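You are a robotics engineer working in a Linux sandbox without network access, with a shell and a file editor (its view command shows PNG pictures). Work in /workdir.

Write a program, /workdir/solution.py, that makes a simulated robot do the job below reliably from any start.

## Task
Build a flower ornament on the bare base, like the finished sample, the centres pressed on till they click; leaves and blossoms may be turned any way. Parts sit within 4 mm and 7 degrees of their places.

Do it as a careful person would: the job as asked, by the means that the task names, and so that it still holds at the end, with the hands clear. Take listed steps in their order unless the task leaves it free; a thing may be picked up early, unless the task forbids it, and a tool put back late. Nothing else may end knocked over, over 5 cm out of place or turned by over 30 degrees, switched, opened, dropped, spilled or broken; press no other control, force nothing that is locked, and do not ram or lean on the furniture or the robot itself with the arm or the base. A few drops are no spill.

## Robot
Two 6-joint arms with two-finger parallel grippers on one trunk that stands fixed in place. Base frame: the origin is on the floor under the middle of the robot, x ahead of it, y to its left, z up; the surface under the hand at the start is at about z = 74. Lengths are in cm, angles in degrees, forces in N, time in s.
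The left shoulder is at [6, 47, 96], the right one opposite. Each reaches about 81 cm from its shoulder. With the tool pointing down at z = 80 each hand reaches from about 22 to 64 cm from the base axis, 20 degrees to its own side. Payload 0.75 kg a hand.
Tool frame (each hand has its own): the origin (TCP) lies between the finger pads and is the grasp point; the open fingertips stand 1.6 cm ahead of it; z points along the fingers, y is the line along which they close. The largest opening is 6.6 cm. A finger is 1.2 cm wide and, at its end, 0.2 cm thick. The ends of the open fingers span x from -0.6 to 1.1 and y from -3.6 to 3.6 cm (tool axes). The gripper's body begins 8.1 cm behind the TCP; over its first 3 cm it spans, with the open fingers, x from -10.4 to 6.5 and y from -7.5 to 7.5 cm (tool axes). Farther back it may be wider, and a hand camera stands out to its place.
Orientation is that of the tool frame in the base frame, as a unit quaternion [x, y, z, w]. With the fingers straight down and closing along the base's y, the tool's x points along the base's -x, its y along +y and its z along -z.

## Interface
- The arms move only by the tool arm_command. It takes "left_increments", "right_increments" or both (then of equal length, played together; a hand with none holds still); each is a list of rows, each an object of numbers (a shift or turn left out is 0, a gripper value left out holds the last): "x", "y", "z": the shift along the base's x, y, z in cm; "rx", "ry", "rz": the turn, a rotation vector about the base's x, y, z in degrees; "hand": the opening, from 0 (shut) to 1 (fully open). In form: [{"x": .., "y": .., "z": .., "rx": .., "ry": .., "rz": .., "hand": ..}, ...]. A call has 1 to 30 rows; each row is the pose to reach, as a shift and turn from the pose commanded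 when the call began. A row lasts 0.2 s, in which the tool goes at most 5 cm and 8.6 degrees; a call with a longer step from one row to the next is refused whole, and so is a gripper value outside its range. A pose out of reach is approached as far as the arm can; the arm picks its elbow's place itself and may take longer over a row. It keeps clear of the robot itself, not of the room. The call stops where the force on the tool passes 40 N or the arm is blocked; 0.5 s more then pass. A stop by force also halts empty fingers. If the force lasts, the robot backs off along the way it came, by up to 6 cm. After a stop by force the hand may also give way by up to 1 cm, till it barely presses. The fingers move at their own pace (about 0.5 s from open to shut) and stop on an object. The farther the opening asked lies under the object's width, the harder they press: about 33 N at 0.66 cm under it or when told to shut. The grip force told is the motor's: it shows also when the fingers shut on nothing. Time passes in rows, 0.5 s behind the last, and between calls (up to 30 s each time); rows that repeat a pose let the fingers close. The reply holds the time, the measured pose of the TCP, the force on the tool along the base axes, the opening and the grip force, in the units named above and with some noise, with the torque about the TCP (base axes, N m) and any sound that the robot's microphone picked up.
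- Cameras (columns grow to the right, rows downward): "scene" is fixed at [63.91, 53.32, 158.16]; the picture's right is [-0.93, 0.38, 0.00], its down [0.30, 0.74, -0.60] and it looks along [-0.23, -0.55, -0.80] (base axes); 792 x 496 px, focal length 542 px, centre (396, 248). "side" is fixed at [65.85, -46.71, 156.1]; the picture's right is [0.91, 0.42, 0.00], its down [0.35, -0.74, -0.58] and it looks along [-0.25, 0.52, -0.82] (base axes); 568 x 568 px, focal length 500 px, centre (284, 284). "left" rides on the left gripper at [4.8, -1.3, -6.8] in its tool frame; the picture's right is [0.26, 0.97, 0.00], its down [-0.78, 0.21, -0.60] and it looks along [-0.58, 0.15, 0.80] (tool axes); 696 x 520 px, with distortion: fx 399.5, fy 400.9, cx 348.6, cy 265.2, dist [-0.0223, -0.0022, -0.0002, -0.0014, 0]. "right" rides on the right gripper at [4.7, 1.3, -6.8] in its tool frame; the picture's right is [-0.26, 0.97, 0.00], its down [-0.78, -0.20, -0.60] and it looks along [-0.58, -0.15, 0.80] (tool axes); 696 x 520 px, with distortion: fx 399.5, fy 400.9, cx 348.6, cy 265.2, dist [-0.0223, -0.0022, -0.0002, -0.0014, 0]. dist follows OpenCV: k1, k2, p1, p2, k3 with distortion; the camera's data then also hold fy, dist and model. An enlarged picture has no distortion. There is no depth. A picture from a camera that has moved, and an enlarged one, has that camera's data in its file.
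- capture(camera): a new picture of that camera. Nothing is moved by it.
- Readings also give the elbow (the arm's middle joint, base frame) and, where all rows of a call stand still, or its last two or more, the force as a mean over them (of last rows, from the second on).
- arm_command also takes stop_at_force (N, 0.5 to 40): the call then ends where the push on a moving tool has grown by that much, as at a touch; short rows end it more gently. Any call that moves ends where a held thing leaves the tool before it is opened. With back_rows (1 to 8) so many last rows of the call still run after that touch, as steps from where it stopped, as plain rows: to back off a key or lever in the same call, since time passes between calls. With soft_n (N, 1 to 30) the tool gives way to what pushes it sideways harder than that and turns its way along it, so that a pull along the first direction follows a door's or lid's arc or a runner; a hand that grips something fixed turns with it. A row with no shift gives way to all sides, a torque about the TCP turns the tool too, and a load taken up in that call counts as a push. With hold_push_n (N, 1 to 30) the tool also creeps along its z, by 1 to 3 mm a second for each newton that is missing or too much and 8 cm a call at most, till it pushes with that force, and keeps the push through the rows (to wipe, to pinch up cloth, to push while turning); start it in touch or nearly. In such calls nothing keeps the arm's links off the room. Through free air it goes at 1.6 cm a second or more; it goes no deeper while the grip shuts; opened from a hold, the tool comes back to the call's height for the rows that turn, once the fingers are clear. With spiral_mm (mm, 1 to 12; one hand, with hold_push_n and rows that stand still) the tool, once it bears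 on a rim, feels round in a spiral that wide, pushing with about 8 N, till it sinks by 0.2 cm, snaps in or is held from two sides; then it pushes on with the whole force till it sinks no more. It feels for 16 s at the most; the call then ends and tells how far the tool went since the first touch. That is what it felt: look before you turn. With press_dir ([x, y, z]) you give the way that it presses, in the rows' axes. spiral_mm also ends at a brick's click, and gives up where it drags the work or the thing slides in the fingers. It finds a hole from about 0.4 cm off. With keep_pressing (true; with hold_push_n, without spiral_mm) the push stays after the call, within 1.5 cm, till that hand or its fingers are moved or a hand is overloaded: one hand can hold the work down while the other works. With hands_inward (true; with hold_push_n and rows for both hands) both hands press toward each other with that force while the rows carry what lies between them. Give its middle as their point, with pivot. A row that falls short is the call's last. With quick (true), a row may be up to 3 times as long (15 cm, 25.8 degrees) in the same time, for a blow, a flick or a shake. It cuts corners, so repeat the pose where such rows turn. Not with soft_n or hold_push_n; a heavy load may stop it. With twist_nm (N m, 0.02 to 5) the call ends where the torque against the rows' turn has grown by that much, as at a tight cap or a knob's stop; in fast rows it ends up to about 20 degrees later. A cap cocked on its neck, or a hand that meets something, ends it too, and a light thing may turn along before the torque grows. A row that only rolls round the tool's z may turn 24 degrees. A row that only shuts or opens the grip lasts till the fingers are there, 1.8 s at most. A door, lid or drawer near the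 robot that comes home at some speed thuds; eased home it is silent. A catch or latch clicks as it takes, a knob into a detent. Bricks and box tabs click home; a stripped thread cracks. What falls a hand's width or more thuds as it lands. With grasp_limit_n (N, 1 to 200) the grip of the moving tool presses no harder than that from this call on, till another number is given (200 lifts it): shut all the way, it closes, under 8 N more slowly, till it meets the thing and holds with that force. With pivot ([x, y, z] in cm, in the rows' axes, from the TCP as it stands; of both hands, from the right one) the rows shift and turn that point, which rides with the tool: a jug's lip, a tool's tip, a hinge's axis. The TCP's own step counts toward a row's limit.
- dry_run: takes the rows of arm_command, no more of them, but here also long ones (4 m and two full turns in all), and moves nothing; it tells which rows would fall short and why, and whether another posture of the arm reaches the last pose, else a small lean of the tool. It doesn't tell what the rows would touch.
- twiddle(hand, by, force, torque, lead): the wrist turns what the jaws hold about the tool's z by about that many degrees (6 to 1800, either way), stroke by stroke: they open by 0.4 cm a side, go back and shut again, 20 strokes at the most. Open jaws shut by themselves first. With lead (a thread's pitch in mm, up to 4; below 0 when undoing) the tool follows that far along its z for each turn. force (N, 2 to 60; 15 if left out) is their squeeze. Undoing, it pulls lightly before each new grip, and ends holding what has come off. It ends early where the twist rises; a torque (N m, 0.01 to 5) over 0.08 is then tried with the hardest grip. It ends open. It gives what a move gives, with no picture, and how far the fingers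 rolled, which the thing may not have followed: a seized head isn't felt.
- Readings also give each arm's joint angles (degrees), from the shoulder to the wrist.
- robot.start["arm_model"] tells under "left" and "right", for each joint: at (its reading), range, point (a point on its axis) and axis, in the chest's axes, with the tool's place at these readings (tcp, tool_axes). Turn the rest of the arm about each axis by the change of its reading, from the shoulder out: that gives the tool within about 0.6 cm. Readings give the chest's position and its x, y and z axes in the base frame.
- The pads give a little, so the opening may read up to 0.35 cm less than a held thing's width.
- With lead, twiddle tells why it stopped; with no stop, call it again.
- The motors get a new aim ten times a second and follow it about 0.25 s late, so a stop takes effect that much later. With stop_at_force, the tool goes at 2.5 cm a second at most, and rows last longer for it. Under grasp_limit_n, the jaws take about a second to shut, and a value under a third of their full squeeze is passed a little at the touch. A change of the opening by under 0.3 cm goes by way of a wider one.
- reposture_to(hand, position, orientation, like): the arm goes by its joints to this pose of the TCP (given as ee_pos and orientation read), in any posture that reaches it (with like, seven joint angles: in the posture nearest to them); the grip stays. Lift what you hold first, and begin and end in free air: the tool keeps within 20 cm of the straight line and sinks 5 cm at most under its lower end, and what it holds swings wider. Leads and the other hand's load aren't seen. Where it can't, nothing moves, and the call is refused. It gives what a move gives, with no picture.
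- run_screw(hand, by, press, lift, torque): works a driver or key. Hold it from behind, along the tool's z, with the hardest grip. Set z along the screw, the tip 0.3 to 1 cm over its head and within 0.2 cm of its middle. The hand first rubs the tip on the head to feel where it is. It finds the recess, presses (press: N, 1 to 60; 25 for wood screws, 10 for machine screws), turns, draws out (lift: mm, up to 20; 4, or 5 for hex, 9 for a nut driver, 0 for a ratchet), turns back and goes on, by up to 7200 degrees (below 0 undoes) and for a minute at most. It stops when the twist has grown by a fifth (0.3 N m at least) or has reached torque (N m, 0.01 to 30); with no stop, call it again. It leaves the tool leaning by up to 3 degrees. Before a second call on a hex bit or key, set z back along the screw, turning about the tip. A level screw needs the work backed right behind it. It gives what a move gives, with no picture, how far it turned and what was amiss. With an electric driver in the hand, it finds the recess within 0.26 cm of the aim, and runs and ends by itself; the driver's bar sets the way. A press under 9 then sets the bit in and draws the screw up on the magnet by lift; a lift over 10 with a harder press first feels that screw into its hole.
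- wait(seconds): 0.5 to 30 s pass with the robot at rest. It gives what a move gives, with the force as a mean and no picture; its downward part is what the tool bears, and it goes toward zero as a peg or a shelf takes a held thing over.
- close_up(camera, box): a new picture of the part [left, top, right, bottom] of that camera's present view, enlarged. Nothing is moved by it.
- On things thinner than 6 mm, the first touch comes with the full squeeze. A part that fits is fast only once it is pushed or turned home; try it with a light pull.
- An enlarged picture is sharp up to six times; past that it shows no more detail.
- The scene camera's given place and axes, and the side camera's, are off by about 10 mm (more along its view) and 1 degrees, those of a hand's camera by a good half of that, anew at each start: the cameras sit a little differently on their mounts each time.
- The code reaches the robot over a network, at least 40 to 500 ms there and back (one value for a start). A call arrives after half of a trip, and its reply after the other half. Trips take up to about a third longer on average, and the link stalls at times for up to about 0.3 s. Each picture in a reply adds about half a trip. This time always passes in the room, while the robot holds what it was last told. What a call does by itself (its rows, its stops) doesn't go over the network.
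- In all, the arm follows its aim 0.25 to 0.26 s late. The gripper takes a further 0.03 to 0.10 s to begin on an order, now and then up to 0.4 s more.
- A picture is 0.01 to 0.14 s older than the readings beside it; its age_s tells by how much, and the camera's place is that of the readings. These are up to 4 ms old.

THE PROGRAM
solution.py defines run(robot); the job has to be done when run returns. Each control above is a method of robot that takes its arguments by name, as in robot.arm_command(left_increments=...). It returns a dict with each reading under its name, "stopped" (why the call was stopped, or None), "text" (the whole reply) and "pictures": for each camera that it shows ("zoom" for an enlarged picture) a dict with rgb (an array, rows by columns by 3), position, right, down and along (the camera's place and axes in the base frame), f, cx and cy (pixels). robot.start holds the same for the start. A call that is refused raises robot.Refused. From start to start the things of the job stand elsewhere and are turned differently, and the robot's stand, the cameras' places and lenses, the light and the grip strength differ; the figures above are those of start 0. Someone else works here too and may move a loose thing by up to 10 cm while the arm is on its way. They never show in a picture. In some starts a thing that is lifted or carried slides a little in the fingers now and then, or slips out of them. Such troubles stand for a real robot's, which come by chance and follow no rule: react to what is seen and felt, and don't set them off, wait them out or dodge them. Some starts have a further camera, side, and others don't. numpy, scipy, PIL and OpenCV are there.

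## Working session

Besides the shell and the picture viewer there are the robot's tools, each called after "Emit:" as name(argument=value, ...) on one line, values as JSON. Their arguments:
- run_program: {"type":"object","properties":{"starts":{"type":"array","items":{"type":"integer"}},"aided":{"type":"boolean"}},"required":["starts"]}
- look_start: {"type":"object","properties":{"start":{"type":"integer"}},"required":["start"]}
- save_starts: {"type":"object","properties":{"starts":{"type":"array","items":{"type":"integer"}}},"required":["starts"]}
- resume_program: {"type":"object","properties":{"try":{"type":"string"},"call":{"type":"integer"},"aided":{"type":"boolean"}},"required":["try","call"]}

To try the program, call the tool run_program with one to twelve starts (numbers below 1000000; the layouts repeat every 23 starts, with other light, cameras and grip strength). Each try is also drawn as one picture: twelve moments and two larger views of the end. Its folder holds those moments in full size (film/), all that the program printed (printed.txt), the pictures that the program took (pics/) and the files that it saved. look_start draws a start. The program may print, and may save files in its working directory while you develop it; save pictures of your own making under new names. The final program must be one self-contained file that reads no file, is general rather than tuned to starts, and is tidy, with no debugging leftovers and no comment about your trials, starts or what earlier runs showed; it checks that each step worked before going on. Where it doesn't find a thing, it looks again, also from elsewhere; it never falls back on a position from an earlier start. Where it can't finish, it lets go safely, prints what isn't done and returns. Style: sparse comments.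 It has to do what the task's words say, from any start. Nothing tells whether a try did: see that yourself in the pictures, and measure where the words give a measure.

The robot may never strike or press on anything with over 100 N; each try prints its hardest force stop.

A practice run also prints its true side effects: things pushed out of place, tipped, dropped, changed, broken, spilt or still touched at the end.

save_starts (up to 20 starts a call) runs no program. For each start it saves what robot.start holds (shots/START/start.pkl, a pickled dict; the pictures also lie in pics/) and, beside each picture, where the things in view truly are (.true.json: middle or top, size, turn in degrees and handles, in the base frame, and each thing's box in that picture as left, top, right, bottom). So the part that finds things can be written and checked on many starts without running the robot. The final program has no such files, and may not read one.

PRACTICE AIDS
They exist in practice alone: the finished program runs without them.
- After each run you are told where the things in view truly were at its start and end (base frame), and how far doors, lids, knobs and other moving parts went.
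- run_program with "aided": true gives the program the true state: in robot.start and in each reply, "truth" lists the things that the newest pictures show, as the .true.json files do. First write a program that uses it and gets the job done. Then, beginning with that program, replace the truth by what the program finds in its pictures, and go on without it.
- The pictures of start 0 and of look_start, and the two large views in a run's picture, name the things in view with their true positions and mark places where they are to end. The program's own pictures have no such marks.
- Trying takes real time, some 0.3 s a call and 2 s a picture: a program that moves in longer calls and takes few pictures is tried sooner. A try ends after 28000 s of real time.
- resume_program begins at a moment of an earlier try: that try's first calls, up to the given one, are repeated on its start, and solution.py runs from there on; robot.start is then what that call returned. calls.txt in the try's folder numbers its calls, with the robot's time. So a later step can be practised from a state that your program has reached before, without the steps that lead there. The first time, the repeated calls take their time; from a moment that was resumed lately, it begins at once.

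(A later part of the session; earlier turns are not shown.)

```bash
cd /workdir && ls && wc -l src/*.py && cat build.py ed.py
```

```text
a.txt
b.txt
build.py
cal007.pkl
centres.pkl
chk.py
chk2.py
dbg
dev.py
devtail.py
e1.py
e2.py
e3.py
e4.py
e60.py
e61.py
e62.py
ed.py
endm.py
h0.pkl
h1.pkl
holds
lint.py
mont.py
o.png
old
pics
pops.py
runs
s023_135.pkl
shots
solution.py
src
start0
sv
t1.py
t10.py
t11.py
t12.py
t13.py
t14.py
t15.py
t16.py
t17.py
t18.py
t19.py
t2.py
t20.py
t21.py
t22.py
t22_1.pkl
t22_2.pkl
t23.py
t24.py
t25.py
t26.py
t27.py
t28.py
t29.py
t3.py
t30.py
t31.pkl
t31.py
t32.py
t33.py
t34.py
t35.py
t36.py
t37.py
t38.py
t39.py
t4.py
t40.py
t41.py
t42.py
t43.py
t5.py
t6.py
t60.py
t61.py
t62.py
t63.py
t64.py
t65.py
t66.py
t67.py
t68.py
t69.py
t70.py
t71.py
t72.py
t73.py
t74.py
t8.py
t9.py
v
v.png
x1.py
x2.py
x3.py
x4.py
x5.py
x6.py
x7.py
x8.py
x9.py
   108 src/00_head.py
   146 src/10_shapes.py
   359 src/20_vision.py
   256 src/30_arm.py
    81 src/40_calibration.py
   176 src/45_space.py
   173 src/50_finding.py
   455 src/55_bench.py
   266 src/60_planning.py
   456 src/70_handling.py
   110 src/80_job.py
  2586 total
import glob,sys,re
src=''.join(open(f).read() for f in sorted(glob.glob('/workdir/src/*.py')))
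if len(sys.argv)>1 and sys.argv[1]=='final':
    src=''.join(l for l in src.splitlines(True) if not l.rstrip().endswith('#D'))
else:
    for f in sys.argv[1:]: src+=open(f).read()
    src+=open('/workdir/devtail.py').read()
compile(src,'solution.py','exec')
open('/workdir/solution.py','w').write(src); print(len(src.splitlines()),'lines')
def sub(f,a,b):
    f='/workdir/src/'+[x for x in sorted(__import__('os').listdir('/workdir/src')) if x.startswith(f)][0] if f[0].isdigit() else f
    s=open(f).read(); assert s.count(a)==1,(f,a,s.count(a)); open(f,'w').write(s.replace(a,b))
def between(f,a,b,new):
    f='/workdir/src/'+[x for x in sorted(__import__('os').listdir('/workdir/src')) if x.startswith(f)][0]
    s=open(f).read(); i=s.index(a); j=s.index(b,i) if b else len(s); open(f,'w').write(s[:i]+new+s[j:])
```

```bash
cd /workdir && cat src/00_head.py src/10_shapes.py
```

```text
"""Builds the clay flower ornament: hearts on the pegs, then stem, leaf, blossom and centre for each flower.

Every part is located by fitting its outline to the pictures. One hand carries it, and both
hand cameras line it up with its place before it is lowered.
"""
import collections
import contextlib
import copy
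import functools
import itertools
import math

import cv2
import numpy as np
from scipy.spatial import ConvexHull
from scipy.spatial.transform import Rotation

cv2.setNumThreads(1)

HANDS = ("left", "right")
UP = np.array([0.0, 0.0, 1.0])
TABLE = 74.0


class Failed(Exception):
    """A step did not work out; the caller may look again and retry."""


class FellShort(Failed):
    """An arm stopped well short of where it was sent, as it may where its wrist comes straight."""


# ---------------------------------------------------------------- geometry

def unit(v):
    return np.asarray(v, float) / (np.linalg.norm(v) + 1e-12)


def turn(rotvec):
    angle = math.hypot(*rotvec) + 1e-30
    x, y, z = (float(v) / angle for v in rotvec)
    c, s = math.cos(angle), math.sin(angle)
    k = 1 - c
    return np.array([[c + x * x * k, x * y * k - z * s, x * z * k + y * s],
                     [x * y * k + z * s, c + y * y * k, y * z * k - x * s],
                     [x * z * k - y * s, y * z * k + x * s, c + z * z * k]])


def rotvec(R):
    cosine, axis = (R[0, 0] + R[1, 1] + R[2, 2] - 1) / 2, np.array([R[2, 1] - R[1, 2], R[0, 2] - R[2, 0], R[1, 0] - R[0, 1]]) / 2
    if cosine < -0.9:
        return Rotation.from_matrix(R).as_rotvec()
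    sine = math.hypot(*axis) + 1e-30
    return axis * (math.atan2(sine, cosine) / sine)


def yawed(degrees):
    return turn([0, 0, np.radians(degrees)])


def pose(p=(0, 0, 0), R=np.eye(3)):
    T = np.zeros((4, 4))
    T[:3, :3], T[:3, 3], T[3, 3] = R, p, 1
    return T


def inverse(T):
    return pose(-T[:3, :3].T @ T[:3, 3], T[:3, :3].T)


def apply(T, points):
    return np.asarray(points, float) @ T[:3, :3].T + T[:3, 3]


def shifted(T, d):
    return pose(T[:3, 3] + d, T[:3, :3])


def heading(v):
    return np.degrees(np.arctan2(v[1], v[0]))


def toward(degrees):
    return np.array([np.cos(np.radians(degrees)), np.sin(np.radians(degrees)), 0.0])


def wrap(degrees, period=360.0):
    return (degrees + period / 2) % period - period / 2


def angle_between(a, b):
    return np.degrees(np.arccos(np.clip(unit(a) @ unit(b), -1, 1)))


def swing(a, b):
    """The shortest rotation that takes direction a to direction b."""
    return turn(unit(np.cross(a, b)) * np.radians(angle_between(a, b)))


def flat(v):
    return float(np.hypot(v[0], v[1]))


def tool_axes(azimuth, tilt):
    """Fingers closing level, leaning by tilt from straight down toward the azimuth."""
    z = toward(azimuth) * np.sin(np.radians(tilt)) - UP * np.cos(np.radians(tilt))
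    y = toward(azimuth + 90)
    return np.column_stack([np.cross(y, z), y, z])


# ---------------------------------------------------------------- the kit, in cm

class Shape:
    """Convex pieces and hole rims. rough: how far the thing strays from them; grain: step of a search;
    balls and block: stand-ins for keeping clear of it; halo: how much more than itself it is taken to hide."""

    def __init__(self, pieces, holes=(), balls=(), block=None, rough=0.02, grain=0.12, halo=0.1, exact_from=-np.inf):
        self.pieces, self.holes, self.block = [np.asarray(p, float) for p in pieces], list(holes), block
        self.balls = np.array(balls, float).reshape(-1, 4) if block is None else top_edge(*block)
        self.rough, self.grain, self.halo, self.exact_from = rough, grain, halo, exact_from
        self.cloud = np.vstack([p[::1 + len(p) // 40] for p in self.pieces])
        self.middle = (self.cloud.min(0) + self.cloud.max(0)) / 2
        self.radius = np.linalg.norm(self.cloud - self.middle, axis=1).max()
        self.faces = [np.unique(ConvexHull(p).equations.round(4), axis=0) for p in self.pieces]


def ring(radius, z, x=0.0, y=0.0, n=32):
    a = np.arange(n) * 2 * np.pi / n
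    return np.column_stack([x + radius * np.cos(a), y + radius * np.sin(a), np.full(n, z)])


def lathe(*profile):
    return np.vstack([ring(r, z) for r, z in profile])


def square(side, z):
    return np.array([(x * side / 2, y * side / 2, z) for x in (-1, 1) for y in (-1, 1)])


def arc(x, y, a, b, first, last, n):
    t = np.radians(np.linspace(first, last, n))
    return np.column_stack([x + a * np.cos(t), y + b * np.sin(t)])


def slab(length, width, height):
    a = np.linspace(-0.5, 0.5, 15)
    rim = [(u * length, v * width) for u in a for v in (-0.5, 0.5)] + [(v * length, u * width) for u in a for v in (-0.5, 0.5)]
    return np.array([(x, y, z) for x, y in rim for z in (0, height)])


def top_edge(length, width, height):
    ends = square(1, height) * [length, width, 1]
    sides = [np.linspace(ends[i], ends[j], int(flat(ends[i] - ends[j]) / 1.2) + 2) for i, j in ((0, 1), (1, 3), (3, 2), (2, 0))]
    return np.pad(np.vstack(sides), ((0, 0), (0, 1)))


def pillow(border, *levels):
    """A flat convex piece: its border, counter-clockwise, is drawn in by some way at each height."""
    border = np.asarray(border, float)
    along = np.roll(border, -1, 0) - np.roll(border, 1, 0)
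    outward = np.column_stack([along[:, 1], -along[:, 0]]) / np.linalg.norm(along, axis=1)[:, None]
    return np.vstack([np.column_stack([border - inset * outward, np.full(len(border), z)]) for inset, z in levels])


def blossom_shape():
    petal = pillow(np.vstack([arc(1.849, 0, 1.02, 1.128, -108, 108, 17), [(0.8, 0.75), (0, 0), (0.8, -0.75)]]),
                   (0.06, 0), (0, 0.15), (0, 0.84), (0.06, 0.96), (0.25, 1.06))
    rim = np.vstack([ring(2.3, 0.55, n=15), ring(1.2, 0.55, n=6)])
    return Shape([petal @ yawed(72 * k).T for k in range(5)], [ring(0.329, 1.0, n=20)],
                 [(*p, 0.58) for p in rim], rough=0.025)


def leaf_shape():
    quarter = [(2.843, 0.02), (2.7, 0.166), (2.2, 0.448), (1.5, 0.7), (0.9, 0.914), (0.45, 1.085), (0, 1.152)]
    half = quarter + [(-x, y) for x, y in quarter[-2::-1]]
    return Shape([pillow(half + [(-x, -y) for x, y in half], (0.06, 0), (0, 0.11), (0, 0.8), (0.155, 0.88))],
                 [ring(0.641, 0.942, n=24)],
                 [(x, y, 0.5, 0.55) for x, y in ((0, 0.6), (0, -0.6), (1.2, 0), (-1.2, 0), (2.3, 0), (-2.3, 0))])


def heart_shape():
    lobe = pillow(np.vstack([arc(1.103, 0.638, 1.061, 1.021, -35, 170, 19), [(-0.3, 0), (0, -1.688), (1.331, -0.609)]]),
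                  (0.05, 0), (0, 0.11), (0, 0.99), (0.05, 1.1), (0.25, 1.15))
    tip = pillow([(0.03, -1.88), (0.45, -1.28), (-0.45, -1.28), (-0.03, -1.88)], (0.05, 0.02), (0, 0.11), (0, 0.99), (0.1, 1.09))
    return Shape([lobe, lobe * [-1, 1, 1], tip], [square(0.866, 1.145)],
                 [(s * x, y, 0.6, 0.6) for x, y in ((1.55, 0.6), (0.9, 1.05), (0.9, -0.3), (0.1, -1.25)) for s in (1, -1)])


def stem_shape(length):
    collar, shoulder = length - COLLAR, length - SHOULDER
    return Shape([lathe((0.5, 0), (0.584, 0.09), (0.584, collar - 0.3)),
                  lathe((0.584, collar - 0.59), (0.883, collar - 0.3), (0.883, collar)),
                  lathe((0.584, collar), (0.584, shoulder - 0.085), (0.5, shoulder)),
                  lathe((0.286, shoulder), (0.286, length - 0.095), (0.19, length))],
                 balls=[(0, 0, z, 0.6) for z in np.linspace(0.6, length - 0.6, int(length))] + [(0, 0, collar - 0.2, 0.9)],
                 rough=0.012, grain=0.08)


@functools.lru_cache(64)
def gripper(opening):
    """Both fingers in the tool frame; only their last 3.5 cm are exact."""
    tip = np.array([(0.92, 0.01, 1.66), (-0.08, 0.01, 1.66), (0.92, 0.15, 1.66), (-0.08, 0.15, 1.66),
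                    (1.82, 0.45, -3), (-1.79, 0.47, -3), (1.82, 2.22, -3), (-1.79, 1.6, -3)])
    root = np.array([(x, y, z) for x, z in ((1.7, -2.3), (2.9, -3.8), (3.1, -5.5), (-1.6, -2.5), (-2.7, -5.5))
                     for y in (0.45 - 0.09 * (z + 3), 2.2 - 0.3 * (z + 3))])
    return Shape([piece * [1, side, 1] + [0, side * opening / 2, 0] for piece in (tip, root) for side in (1, -1)],
                 rough=0.012, grain=0.06, exact_from=-1.8)


def hand_boxes(opening, side):
    """The hand as boxes in the tool frame, fingertips first: low corner, high corner, and how much each is padded."""
    y, eye, boxes = opening / 2, 1.35 * side, []
    for x0, x1, y0, y1, z0, z1, pad in ((-0.3, 1.0, 0, 0.45, 0.9, 1.6, 0), (-0.65, 1.15, 0.05, 0.8, 0, 0.9, 0),
                                        (-1.05, 1.35, 0.15, 1.2, -1, 0, 0.05), (-1.5, 1.6, 0.25, 1.6, -2.2, -1, 0.1),
                                        (-1.9, 1.9, 0.35, 2.0, -3.4, -2.2, 0.1), (-2.4, 2.25, 0.45, 2.3, -4.5, -3.4, 0.1),
                                        (-2.6, 2.6, 0.45, 2.4, -7.3, -4.5, 0.1)):
        boxes += [(x0, y + y0, z0, x1, y + y1, z1, pad), (x0, -y - y1, z0, x1, -y - y0, z1, pad)]
    boxes += [(-2.2, -7.5, -10, 2, 7.5, -7.4, 0.4), (-10.4, -2.4, -13, -3, 2.4, -9.3, 0.6), (-2.8, -3, -23, 2.8, 3, -11, 0.7),
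              (-3, -4.5, -12.5, 3.3, 4.5, -9, 0.4), (2, eye - 0.5, -8.4, 4.5, eye + 0.5, -7.7, 0.3),
              (5.4, eye - 0.4, -7.6, 5.4, eye + 0.4, -7.6, 1.35)]
    boxes = np.array(boxes, float)
    return boxes[:, :3], boxes[:, 3:6], boxes[:, 6]


def corners(low, high):
    return np.where((np.arange(8)[:, None] >> np.arange(3)) % 2, high[..., None, :], low[..., None, :])


# hue from, hue to, saturation where it begins to count and where it counts fully
COLOURS = {"clay": (8, 27, 0.28, 0.42), "green": (72, 140, 0.16, 0.28), "pink": (322, 356, 0.12, 0.24),
           "blue": (195, 222, 0.18, 0.32), "purple": (262, 305, 0.12, 0.24), "red": (345, 368, 0.35, 0.52),
           "orange": (20, 38, 0.50, 0.64), "yellow": (36, 60, 0.40, 0.58), "wood": (28, 52, 0.18, 0.32)}

BASE_TOP, FOOT, PEG_TOP = 3.0, 0.9, 4.2
COLLAR, SHOULDER, BLOSSOM_HEIGHT = 4.86, 1.89, 1.04
# as on the sample: the hole in the base, the stem's length and the blossom's colour; the peg and its heart
FLOWERS = [((3.5, 2.3), 9.6, "white"), ((-10.5, 2.3), 11.6, "pink"), ((10.5, 2.7), 13.6, "purple"), ((-3.5, 2.7), 15.6, "blue")]
HEARTS = [((-7.0, -2.27), "red"), ((7.0, -2.27), "orange")]

BASE = Shape([slab(28, 10.6, BASE_TOP)], [ring(0.64, BASE_TOP, *hole) for hole, _, _ in FLOWERS],
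             block=(28, 10.6, BASE_TOP), rough=0.015, grain=0.3, halo=-0.02)
PEG = Shape([np.vstack([square(0.8, 0), square(0.8, 1.11), square(0.62, PEG_TOP - BASE_TOP)])], balls=[(0, 0, 0.7, 0.6)],
            rough=0.012, grain=0.08, exact_from=0.1)
RACK = Shape([slab(21.6, 4.3, BASE_TOP)], block=(22, 4.7, BASE_TOP), halo=0.15)
SOCKET = Shape([slab(5.4, 5.4, BASE_TOP)], halo=0.15)
STAND = Shape([slab(36, 120, 6)], block=(36, 120, 6.1))
PALM = Shape(corners(*hand_boxes(0, 0)[:2])[14:17], halo=0.3)
LINK = Shape([square(7, -3).tolist() + square(7, 33).tolist()])
LENGTHS = [length for _, length, _ in FLOWERS]
SHAPES = {**{length: stem_shape(length) for length in LENGTHS}, "blossom": blossom_shape(), "leaf": leaf_shape(), "heart": heart_shape(),
          "centre": Shape([lathe((0.861, 0), (0.941, 0.074), (0.938, 0.851), (0.836, 1.148), (0.45, 1.34), (0.1, 1.4))],
                          balls=[(0, 0, 0.6, 0.95)], grain=0.08)}
# after how many degrees each kind looks the same again; 0 for the round ones
PERIOD = {"blossom": 72, "leaf": 180, "heart": 360, "centre": 0, "stem": 0}
```

```bash
cd /workdir && cat src/20_vision.py
```

```text
# ---------------------------------------------------------------- outline fitting

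def doubt(shift, angle, about=(0, 0, 0)):
    """Covariance of a pose in its own axes, from deviations in cm and in degrees about a point."""
    root = np.diag(np.r_[np.broadcast_to(shift, 3), np.radians(np.broadcast_to(angle, 3))])
    root[:3, 3:] = np.cross(about, root[3:, 3:]).T
    return root @ root.T


def difference(A, B):
    D = inverse(A) @ B
    return np.r_[D[:3, 3], rotvec(D[:3, :3])]


class Body:
    """A frame whose pose relative to its parent is uncertain (with a covariance) or given (without)."""

    def __init__(self, local, covariance=None, parent=None, shape=None, colour=None):
        self.local, self.prior = np.array(local), np.array(local)
        self.parent, self.shape, self.colour = parent, shape, colour
        self.covariance = self.spread = covariance

    @property
    def origin(self):
        return self

    @property
    def T(self):
        return self.local if self.parent is None else self.parent.T @ self.local

    def chain(self):
        return [self] + (self.parent.chain() if self.parent else [])

    def assume(self, local, covariance):
        self.local, self.prior, self.covariance = np.array(local), np.array(local), covariance


class Twin(Body):
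    """A held part as one view saw it: the same place in the hand, wherever the hand has gone since."""
    origin = None
    local = property(lambda self: self.origin.local)
    covariance = property(lambda self: self.origin.covariance)

    def __init__(self, part):
        self.origin, self.parent, self.shape, self.colour = part, part.parent, part.shape, part.colour


class View:
    """An undistorted picture, seen from the body of its camera."""

    def __init__(self, picture, camera, gain, blockers=()):
        self.camera, self.blockers = camera, list(blockers)
        self.f, self.centre = picture["f"], np.array([picture["cx"], picture["cy"]], float)
        self.picture, self.gain, self.cache = picture, np.float32(gain / 255), {}
        self.size = np.array(picture["rgb"].shape[1::-1])

    def balanced(self, burnt):
        """Without the colour cast, which glare has lost already; burnt: so has each channel that is at its limit."""
        raw = self.picture["rgb"].astype(np.float32)
        glare = np.maximum(ramp(raw.min(2, keepdims=True), 200, 250), burnt * ramp(raw, 246, 254))
        return cv2.GaussianBlur(raw * (self.gain + (self.gain.max() - self.gain) * glare), (0, 0), 0.8)

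    @property
    def rgb(self):
        if "rgb" not in self.cache:
            self.cache["rgb"] = self.balanced(False)
        return self.cache["rgb"]

    @property
    def hsv(self):
        """Hue, saturation and value, each for both readings of the burnt channels."""
        if "hsv" not in self.cache:
            self.cache["hsv"] = np.stack([cv2.split(cv2.cvtColor(rgb, cv2.COLOR_RGB2HSV)) for rgb in (self.rgb, self.balanced(True))], 1)
        return self.cache["hsv"]

    @property
    def feature(self):
        """Brightness and two colour contrasts, in which edges are sought."""
        if "feature" not in self.cache:
            r, g, b = cv2.split(np.sqrt(self.rgb + 0.02))
            self.cache["feature"] = cv2.merge([(r + g + b) / 3, 1.3 * (r - g), 0.9 * (g - b)])
        return self.cache["feature"]

    def project(self, points):
        local = apply(inverse(self.camera.T), points)
        depth = local[..., 2]
        return self.centre + self.f * local[..., :2] / np.maximum(depth, 0.1)[..., None], depth

    def rays(self, uv):
        xy = (np.asarray(uv, float) - self.centre) / self.f
        return np.concatenate([xy, np.ones_like(xy[..., :1])], -1) @ self.camera.T[:3, :3].T

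    def on_plane(self, uv, height):
        origin, rays = self.camera.T[:3, 3], self.rays(uv)
        return origin + rays * ((height - origin[2]) / np.minimum(rays[..., 2], -1e-3))[..., None]

    def inside(self, uv, margin=0):
        return np.all((uv >= margin) & (uv <= self.size - 1 - margin), -1)

    def likeness(self, colour):
        """How well each pixel matches a colour, from 0 to 1."""
        if colour not in self.cache:
            h, s, v = self.hsv
            if colour == "white":
                m = ramp(s, 0.34, 0.22) * ramp(v, 0.25, 0.45)
            elif colour == "dark":
                m = ramp(v, 0.9, 0.1)
            elif colour == "glare":
                m = ramp(self.picture["rgb"].max(2)[None].astype(np.float32), 215, 235)
            else:
                low, high, dull, vivid = COLOURS[colour]
                off = np.abs(wrap(h - (low + high) / 2)) - (high - low) / 2
                m = ramp(off, 8 + 30 * ramp(v, 0.3, 0.15) * (colour == "green"), 0) * ramp(s, dull, vivid) * ramp(s * v, 0.02, 0.05)
            self.cache[colour] = m.max(0).astype(np.float32)
        return self.cache[colour]

    def edges(self, shrink):
        """Edge strength across eight directions, in a picture made smaller."""
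        if shrink not in self.cache:
            small = cv2.resize(self.feature, None, fx=1 / shrink, fy=1 / shrink, interpolation=cv2.INTER_AREA)
            gx, gy = (cv2.Sobel(small, cv2.CV_32F, *d) / 4 for d in ((1, 0), (0, 1)))
            total = np.sqrt((gx * gx + gy * gy).sum(2))
            maps = []
            for a in np.arange(8) * np.pi / 8:
                across = np.linalg.norm(gx * np.float32(np.cos(a)) + gy * np.float32(np.sin(a)), axis=2)
                maps.append(cv2.GaussianBlur((across / (total + 1e-6)) ** 6 * total / (total + 0.05), (0, 0), 0.8))
            self.cache[shrink] = np.array(maps)
        return self.cache[shrink]


def ramp(x, zero, one):
    return np.clip((x - zero) / (one - zero), 0, 1)


def pick_pixels(image, uv):
    uv = uv.astype(np.float32)
    return cv2.remap(image, uv[..., 0], uv[..., 1], cv2.INTER_LINEAR, borderMode=cv2.BORDER_REPLICATE)


class Patch:
    """The picture of one convex piece of a body."""

    def __init__(self, view, points):
        uv, depth = view.project(points)
        front = depth > 0.8
        self.seen = front.sum() > 2
        if not self.seen:
            return
        uv, depth, points = uv[front], depth[front], points[front]
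        order = cv2.convexHull(uv.astype(np.float32), returnPoints=False)[:, 0]
        self.uv, self.depth, self.points = uv[order], depth[order], points[order]
        self.side = np.roll(self.uv, -1, 0) - self.uv
        self.length = np.linalg.norm(self.side, axis=1) + 1e-9
        self.normal = np.column_stack([self.side[:, 1], -self.side[:, 0]]) / self.length[:, None]
        self.offset = (self.normal * self.uv).sum(1)
        self.seen = len(order) > 2 and bool(np.all(self.uv.max(0) > -200) and np.all(self.uv.min(0) < view.size + 200))

    def distance(self, uv):
        return (uv @ self.normal.T - self.offset).max(1)

    def border(self, step):
        ends = np.cumsum(self.length)
        along = np.arange(step / 2, min(ends[-1], 4000 * step), step)
        i = np.searchsorted(ends, along)
        j = (i + 1) % len(ends)
        t = 1 - (ends[i] - along) / self.length[i]
        w = t / self.depth[j] / (t / self.depth[j] + (1 - t) / self.depth[i])
        points = self.points[i] + w[:, None] * (self.points[j] - self.points[i])
        return points, self.uv[i] + t[:, None] * self.side[i], self.normal[i]


def patches(view, body):
    T = body.T
    return [p for p in (Patch(view, apply(T, piece)) for piece in body.shape.pieces) if p.seen]


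def hidden(view, body, points):
    """Which of these points lie behind another body."""
    covered, origin = np.zeros(len(points), bool), view.camera.T[:3, 3]
    far = np.linalg.norm(points - origin, axis=1)
    rays = (points - origin) / far[:, None]
    others = [(other.T, other.shape) for other in view.blockers if body is None or other.origin is not body.origin]
    middles = np.reshape([T[:3, :3] @ shape.middle + T[:3, 3] for T, shape in others], (-1, 3)) - origin
    depth = middles @ rays.T
    apart = (middles ** 2).sum(1)[:, None] - depth ** 2 + (depth - np.clip(depth, 0, far)) ** 2
    close = apart < (np.array([shape.radius for _, shape in others])[:, None] + 0.5) ** 2
    for k in np.flatnonzero(close.any(1)):
        (T, shape), near = others[k], np.flatnonzero(close[k])
        eye, along = apply(inverse(T), origin), rays[near] @ T[:3, :3]
        for faces in shape.faces:
            slope = along @ faces[:, :3].T
            at = (shape.halo - faces[:, :3] @ eye - faces[:, 3]) / np.where(np.abs(slope) < 1e-9, 1e-9, slope)
            enter, leave = np.where(slope < -1e-9, at, 0).max(1), np.where(slope < -1e-9, np.inf, at).min(1)
            covered[near] |= (enter < leave) & (enter < far[near]) & (leave > 1)
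    return covered


def outline(view, body, step=5.0, margin=4):
    """Visible border samples of a body: points, pixels, outward normals, and whether they rim a hole."""
    own, T = patches(view, body), body.T
    eye = apply(inverse(T), view.camera.T[:3, 3])
    holes = [Patch(view, apply(T, rim)) for rim in body.shape.holes if unit(eye - rim.mean(0))[2] > 0.12]
    found = [np.zeros((0, 8))]
    for p in own + [h for h in holes if h.seen]:
        is_hole = p not in own
        points, uv, normal = p.border(step / 2 if is_hole else step)
        keep = view.inside(uv, margin) & ((points - T[:3, 3]) @ T[:3, 2] > body.shape.exact_from)
        for other in own:
            if other is not p and not is_hole:
                keep &= other.distance(uv + normal) > 0
        found.append(np.column_stack([points, uv, normal, np.full(len(uv), is_hole)])[keep])
    found = np.vstack(found)
    found = found[~hidden(view, body, found[:, :3])]
    return found[:, :3], found[:, 3:5], found[:, 5:7], found[:, 7] > 0


def seek_edges(view, body, uv, normal, is_hole, reach):
    """The offset along each normal of the edge that best fits the body's colour, and its quality."""
    stride = max(1.0, reach / 12)
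    n = int(np.ceil(reach / stride)) + 3
    s = np.arange(-n, n + 1) * stride
    line = uv[:, None] + s[None, :, None] * normal[:, None]
    feature, like = pick_pixels(view.feature, line), pick_pixels(view.likeness(body.colour), line)
    change = feature[:, 2:] - feature[:, :-2]
    strength = np.linalg.norm(change, axis=2)
    g = strength[:, 2:-2]
    inner, outer = (like[:, :-6] + like[:, 1:-5]) / 2, (like[:, 6:] + like[:, 5:-1]) / 2
    if body.colour == "white":
        fits = (0.25 + 0.75 * inner) * np.where(change[:, 2:-2, 0] < 0, 1.0, 0.6)
    elif body.colour == "dark":
        fits = np.where(change[:, 2:-2, 0] > 0, 1.0, 0.1)
    else:
        fits = (0.06 + 0.94 * inner) * (1 - 0.7 * outer)
    fits[is_hole] = ((0.3 + 0.7 * outer) * np.where(change[:, 2:-2, 0] > 0, 1.0, 0.3))[is_hole]
    peak = (g >= strength[:, 1:-3]) & (g >= strength[:, 3:-1]) & view.inside(line[:, 3:-3], 2)
    quality = fits * peak * ramp(g, 0.008, 0.04) * (0.6 + 0.4 * ramp(g, 0.04, 0.25))
    best = np.argmax(quality * np.exp(-0.7 * (s[3:-3] / reach) ** 2), 1)
    row = np.arange(len(uv))
    before, at, after = (strength[row, best + k] for k in (1, 2, 3))
    fraction = np.clip(0.5 * (after - before) / np.maximum(2 * at - before - after, 1e-6), -0.5, 0.5)
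    return s[best + 3] + fraction * stride, quality[row, best]


def leverage(free, body, points, slope):
    """How the points of a body move along their slopes when each free body moves."""
    J = np.zeros((len(points), 6 * len(free)))
    for b in body.chain():
        if b.origin in free:
            T, k = b.T, 6 * free.index(b.origin)
            J[:, k:k + 6] = np.hstack([slope @ T[:3, :3], np.cross(points - T[:3, 3], slope) @ T[:3, :3]])
    return J


def adjust(matches):
    """Moves the free bodies so that matched points land on their edges."""
    ends = [b for m in matches for b in (m["body"], m["view"].camera)]
    free = list(dict.fromkeys(b.origin for end in ends for b in end.chain() if b.covariance is not None))
    for _ in range(3):
        H, g = np.zeros((6 * len(free),) * 2), np.zeros(6 * len(free))
        for i, b in enumerate(free):
            k, J = slice(6 * i, 6 * i + 6), np.eye(6)
            J[:3, :3] = b.prior[:3, :3].T @ b.local[:3, :3]
            pull = J.T @ np.linalg.inv(b.covariance)
            H[k, k] += pull @ J
            g[k] += pull @ difference(b.prior, b.local)
        for m in matches:
            view, points, normal = m["view"], apply(m["body"].T, m["points"]), m["normal"]
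            uv, depth = view.project(points)
            error = ((uv - m["target"]) * normal).sum(1)
            slope = np.column_stack([view.f * normal, -((uv - view.centre) * normal).sum(1)])
            slope = slope @ view.camera.T[:3, :3].T / depth[:, None]
            J = leverage(free, m["body"], points, slope) - leverage(free, view.camera, points, slope)
            w = m["weight"] / (1 + (error / m["scale"]) ** 2) ** 2
            H += J.T @ (J * w[:, None])
            g += J.T @ (w * error)
        spread = np.linalg.inv(H)
        step = -spread @ g
        for i, b in enumerate(free):
            k = slice(6 * i, 6 * i + 6)
            b.local, b.spread = b.local @ pose(step[k][:3], turn(step[k][3:])), spread[k, k]


def fit(pairs, slack=(0.4, 0.25, 0.15, 0.08, 0.05), earlier=()):
    """Fits the bodies to their pictures together, and gives the matches; slack is how far each pass seeks, in cm."""
    for far in slack:
        matches = []
        for view, body in pairs:
            points, uv, normal, is_hole = outline(view, body)
            if len(uv) < 4:
                continue
            px = view.f / view.project(points)[1]
            rough = np.where(is_hole, 0.012, body.shape.rough)
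            reach = float(np.clip(np.median(px) * max(far, 2 * body.shape.rough), 2.5, 60))
            offset, quality = seek_edges(view, body, uv, normal, is_hole, reach)
            noise = np.hypot(0.5, rough * px)
            share = np.minimum(1, np.where(is_hole, 10.0, 5.0) / (0.6 * px))
            matches.append(dict(view=view, body=body, points=apply(inverse(body.T), points), normal=normal,
                                target=uv + offset[:, None] * normal, weight=quality * share / noise ** 2,
                                scale=np.maximum(2.2 * noise, 0.9 * far * px)))
        if matches:
            adjust(matches + list(earlier))
    return matches


def agreement(view, body, around=None):
    """The share of the visible outline (or of that around a point) that lies on a fitting edge, and its length in cm."""
    found = outline(view, body, 3.0)
    points, uv, normal, is_hole = found if around is None else (a[np.linalg.norm(found[0] - around, axis=1) < 3.4] for a in found)
    if len(uv) < 6:
        return 0.0, 0.0
    px = view.f / view.project(points)[1]
    near = np.hypot(1.3, 2.2 * body.shape.rough * px)
    offset, quality = seek_edges(view, body, uv, normal, is_hole, max(2.5, 1.5 * float(np.median(near))))
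    hit, length = (np.abs(offset) < near) * ramp(quality, 0.08, 0.35), np.where(is_hole, 1.5, 3.0) / px
    if body.colour in COLOURS:
        length *= 1 - 0.6 * (1 - hit) * pick_pixels(view.likeness("glare"), (uv - 2 * normal)[None])[0]
    return float(np.average(hit, weights=length)), float(length.sum())


def scan(view, body, radius, yaws=(0,)):
    """Seeks the body within radius cm of its place, at these turns, and moves it to the best match."""
    start = body.local.copy()
    px = view.f / max(2.0, np.median(view.project(apply(body.T, body.shape.cloud))[1]))
    shrink = int(np.clip(round(px * body.shape.grain), 1, 12))
    edges = view.edges(shrink)
    height, width = edges.shape[1:]
    like = cv2.resize(view.likeness(body.colour), (width, height), interpolation=cv2.INTER_AREA)
    n = int(min(radius * px / shrink + 2, 90))
    stack = np.pad(np.concatenate([edges, like[None]]), ((0, 0), (n + 4,) * 2, (n + 4,) * 2))
    windows = np.lib.stride_tricks.sliding_window_view(stack, (2 * n + 1, 2 * n + 1), (1, 2))
    dy, dx = np.mgrid[-n:n + 1, -n:n + 1]
    penalty = 0.12 * (dx * dx + dy * dy) / n ** 2
    best = (-1.0, None)
    for yaw in yaws:
        body.local = start @ pose(R=yawed(yaw))
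        points, uv, normal, is_hole = outline(view, body, 2.0 * shrink, 0)
        if len(uv) < 8:
            continue
        bins = np.round(np.arctan2(normal[:, 1], normal[:, 0]) / (np.pi / 8)).astype(int) % 8
        chosen = np.arange(0, len(uv), 1 + len(uv) // 100)
        rim, score = chosen[~is_hole[chosen]], 0.0
        terms = [(rim, 8, -2.0, 0.3)] if body.colour == "white" else [(rim, 8, -2.0, 0.7), (rim, 8, 2.0, -0.45)]
        for i, layer, out, weight in [(chosen, bins[chosen], 0.0, 1.0)] + terms:
            x, y = np.clip(np.round((uv[i] + 0.5) / shrink + 3.5 + out * normal[i]).astype(int), 0, (width + 7, height + 7)).T
            score = score + weight * windows[layer, y, x].sum(0)
        score = score / len(chosen) - penalty
        k = np.unravel_index(np.argmax(score), score.shape)
        if score[k] > best[0]:
            match = dict(view=view, body=body, points=apply(inverse(body.T), points), normal=normal,
                         target=uv + shrink * np.array([dx[k], dy[k]]), scale=1e4,
                         weight=np.full(len(uv), 30.0 / len(uv) / shrink ** 2))
            best = (float(score[k]), yaw, match)
    body.local = start
    if best[1] is not None:
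        body.local, body.prior = start @ pose(R=yawed(best[1])), body.prior @ pose(R=yawed(best[1]))
        adjust([best[2]])
    return best[0]
```

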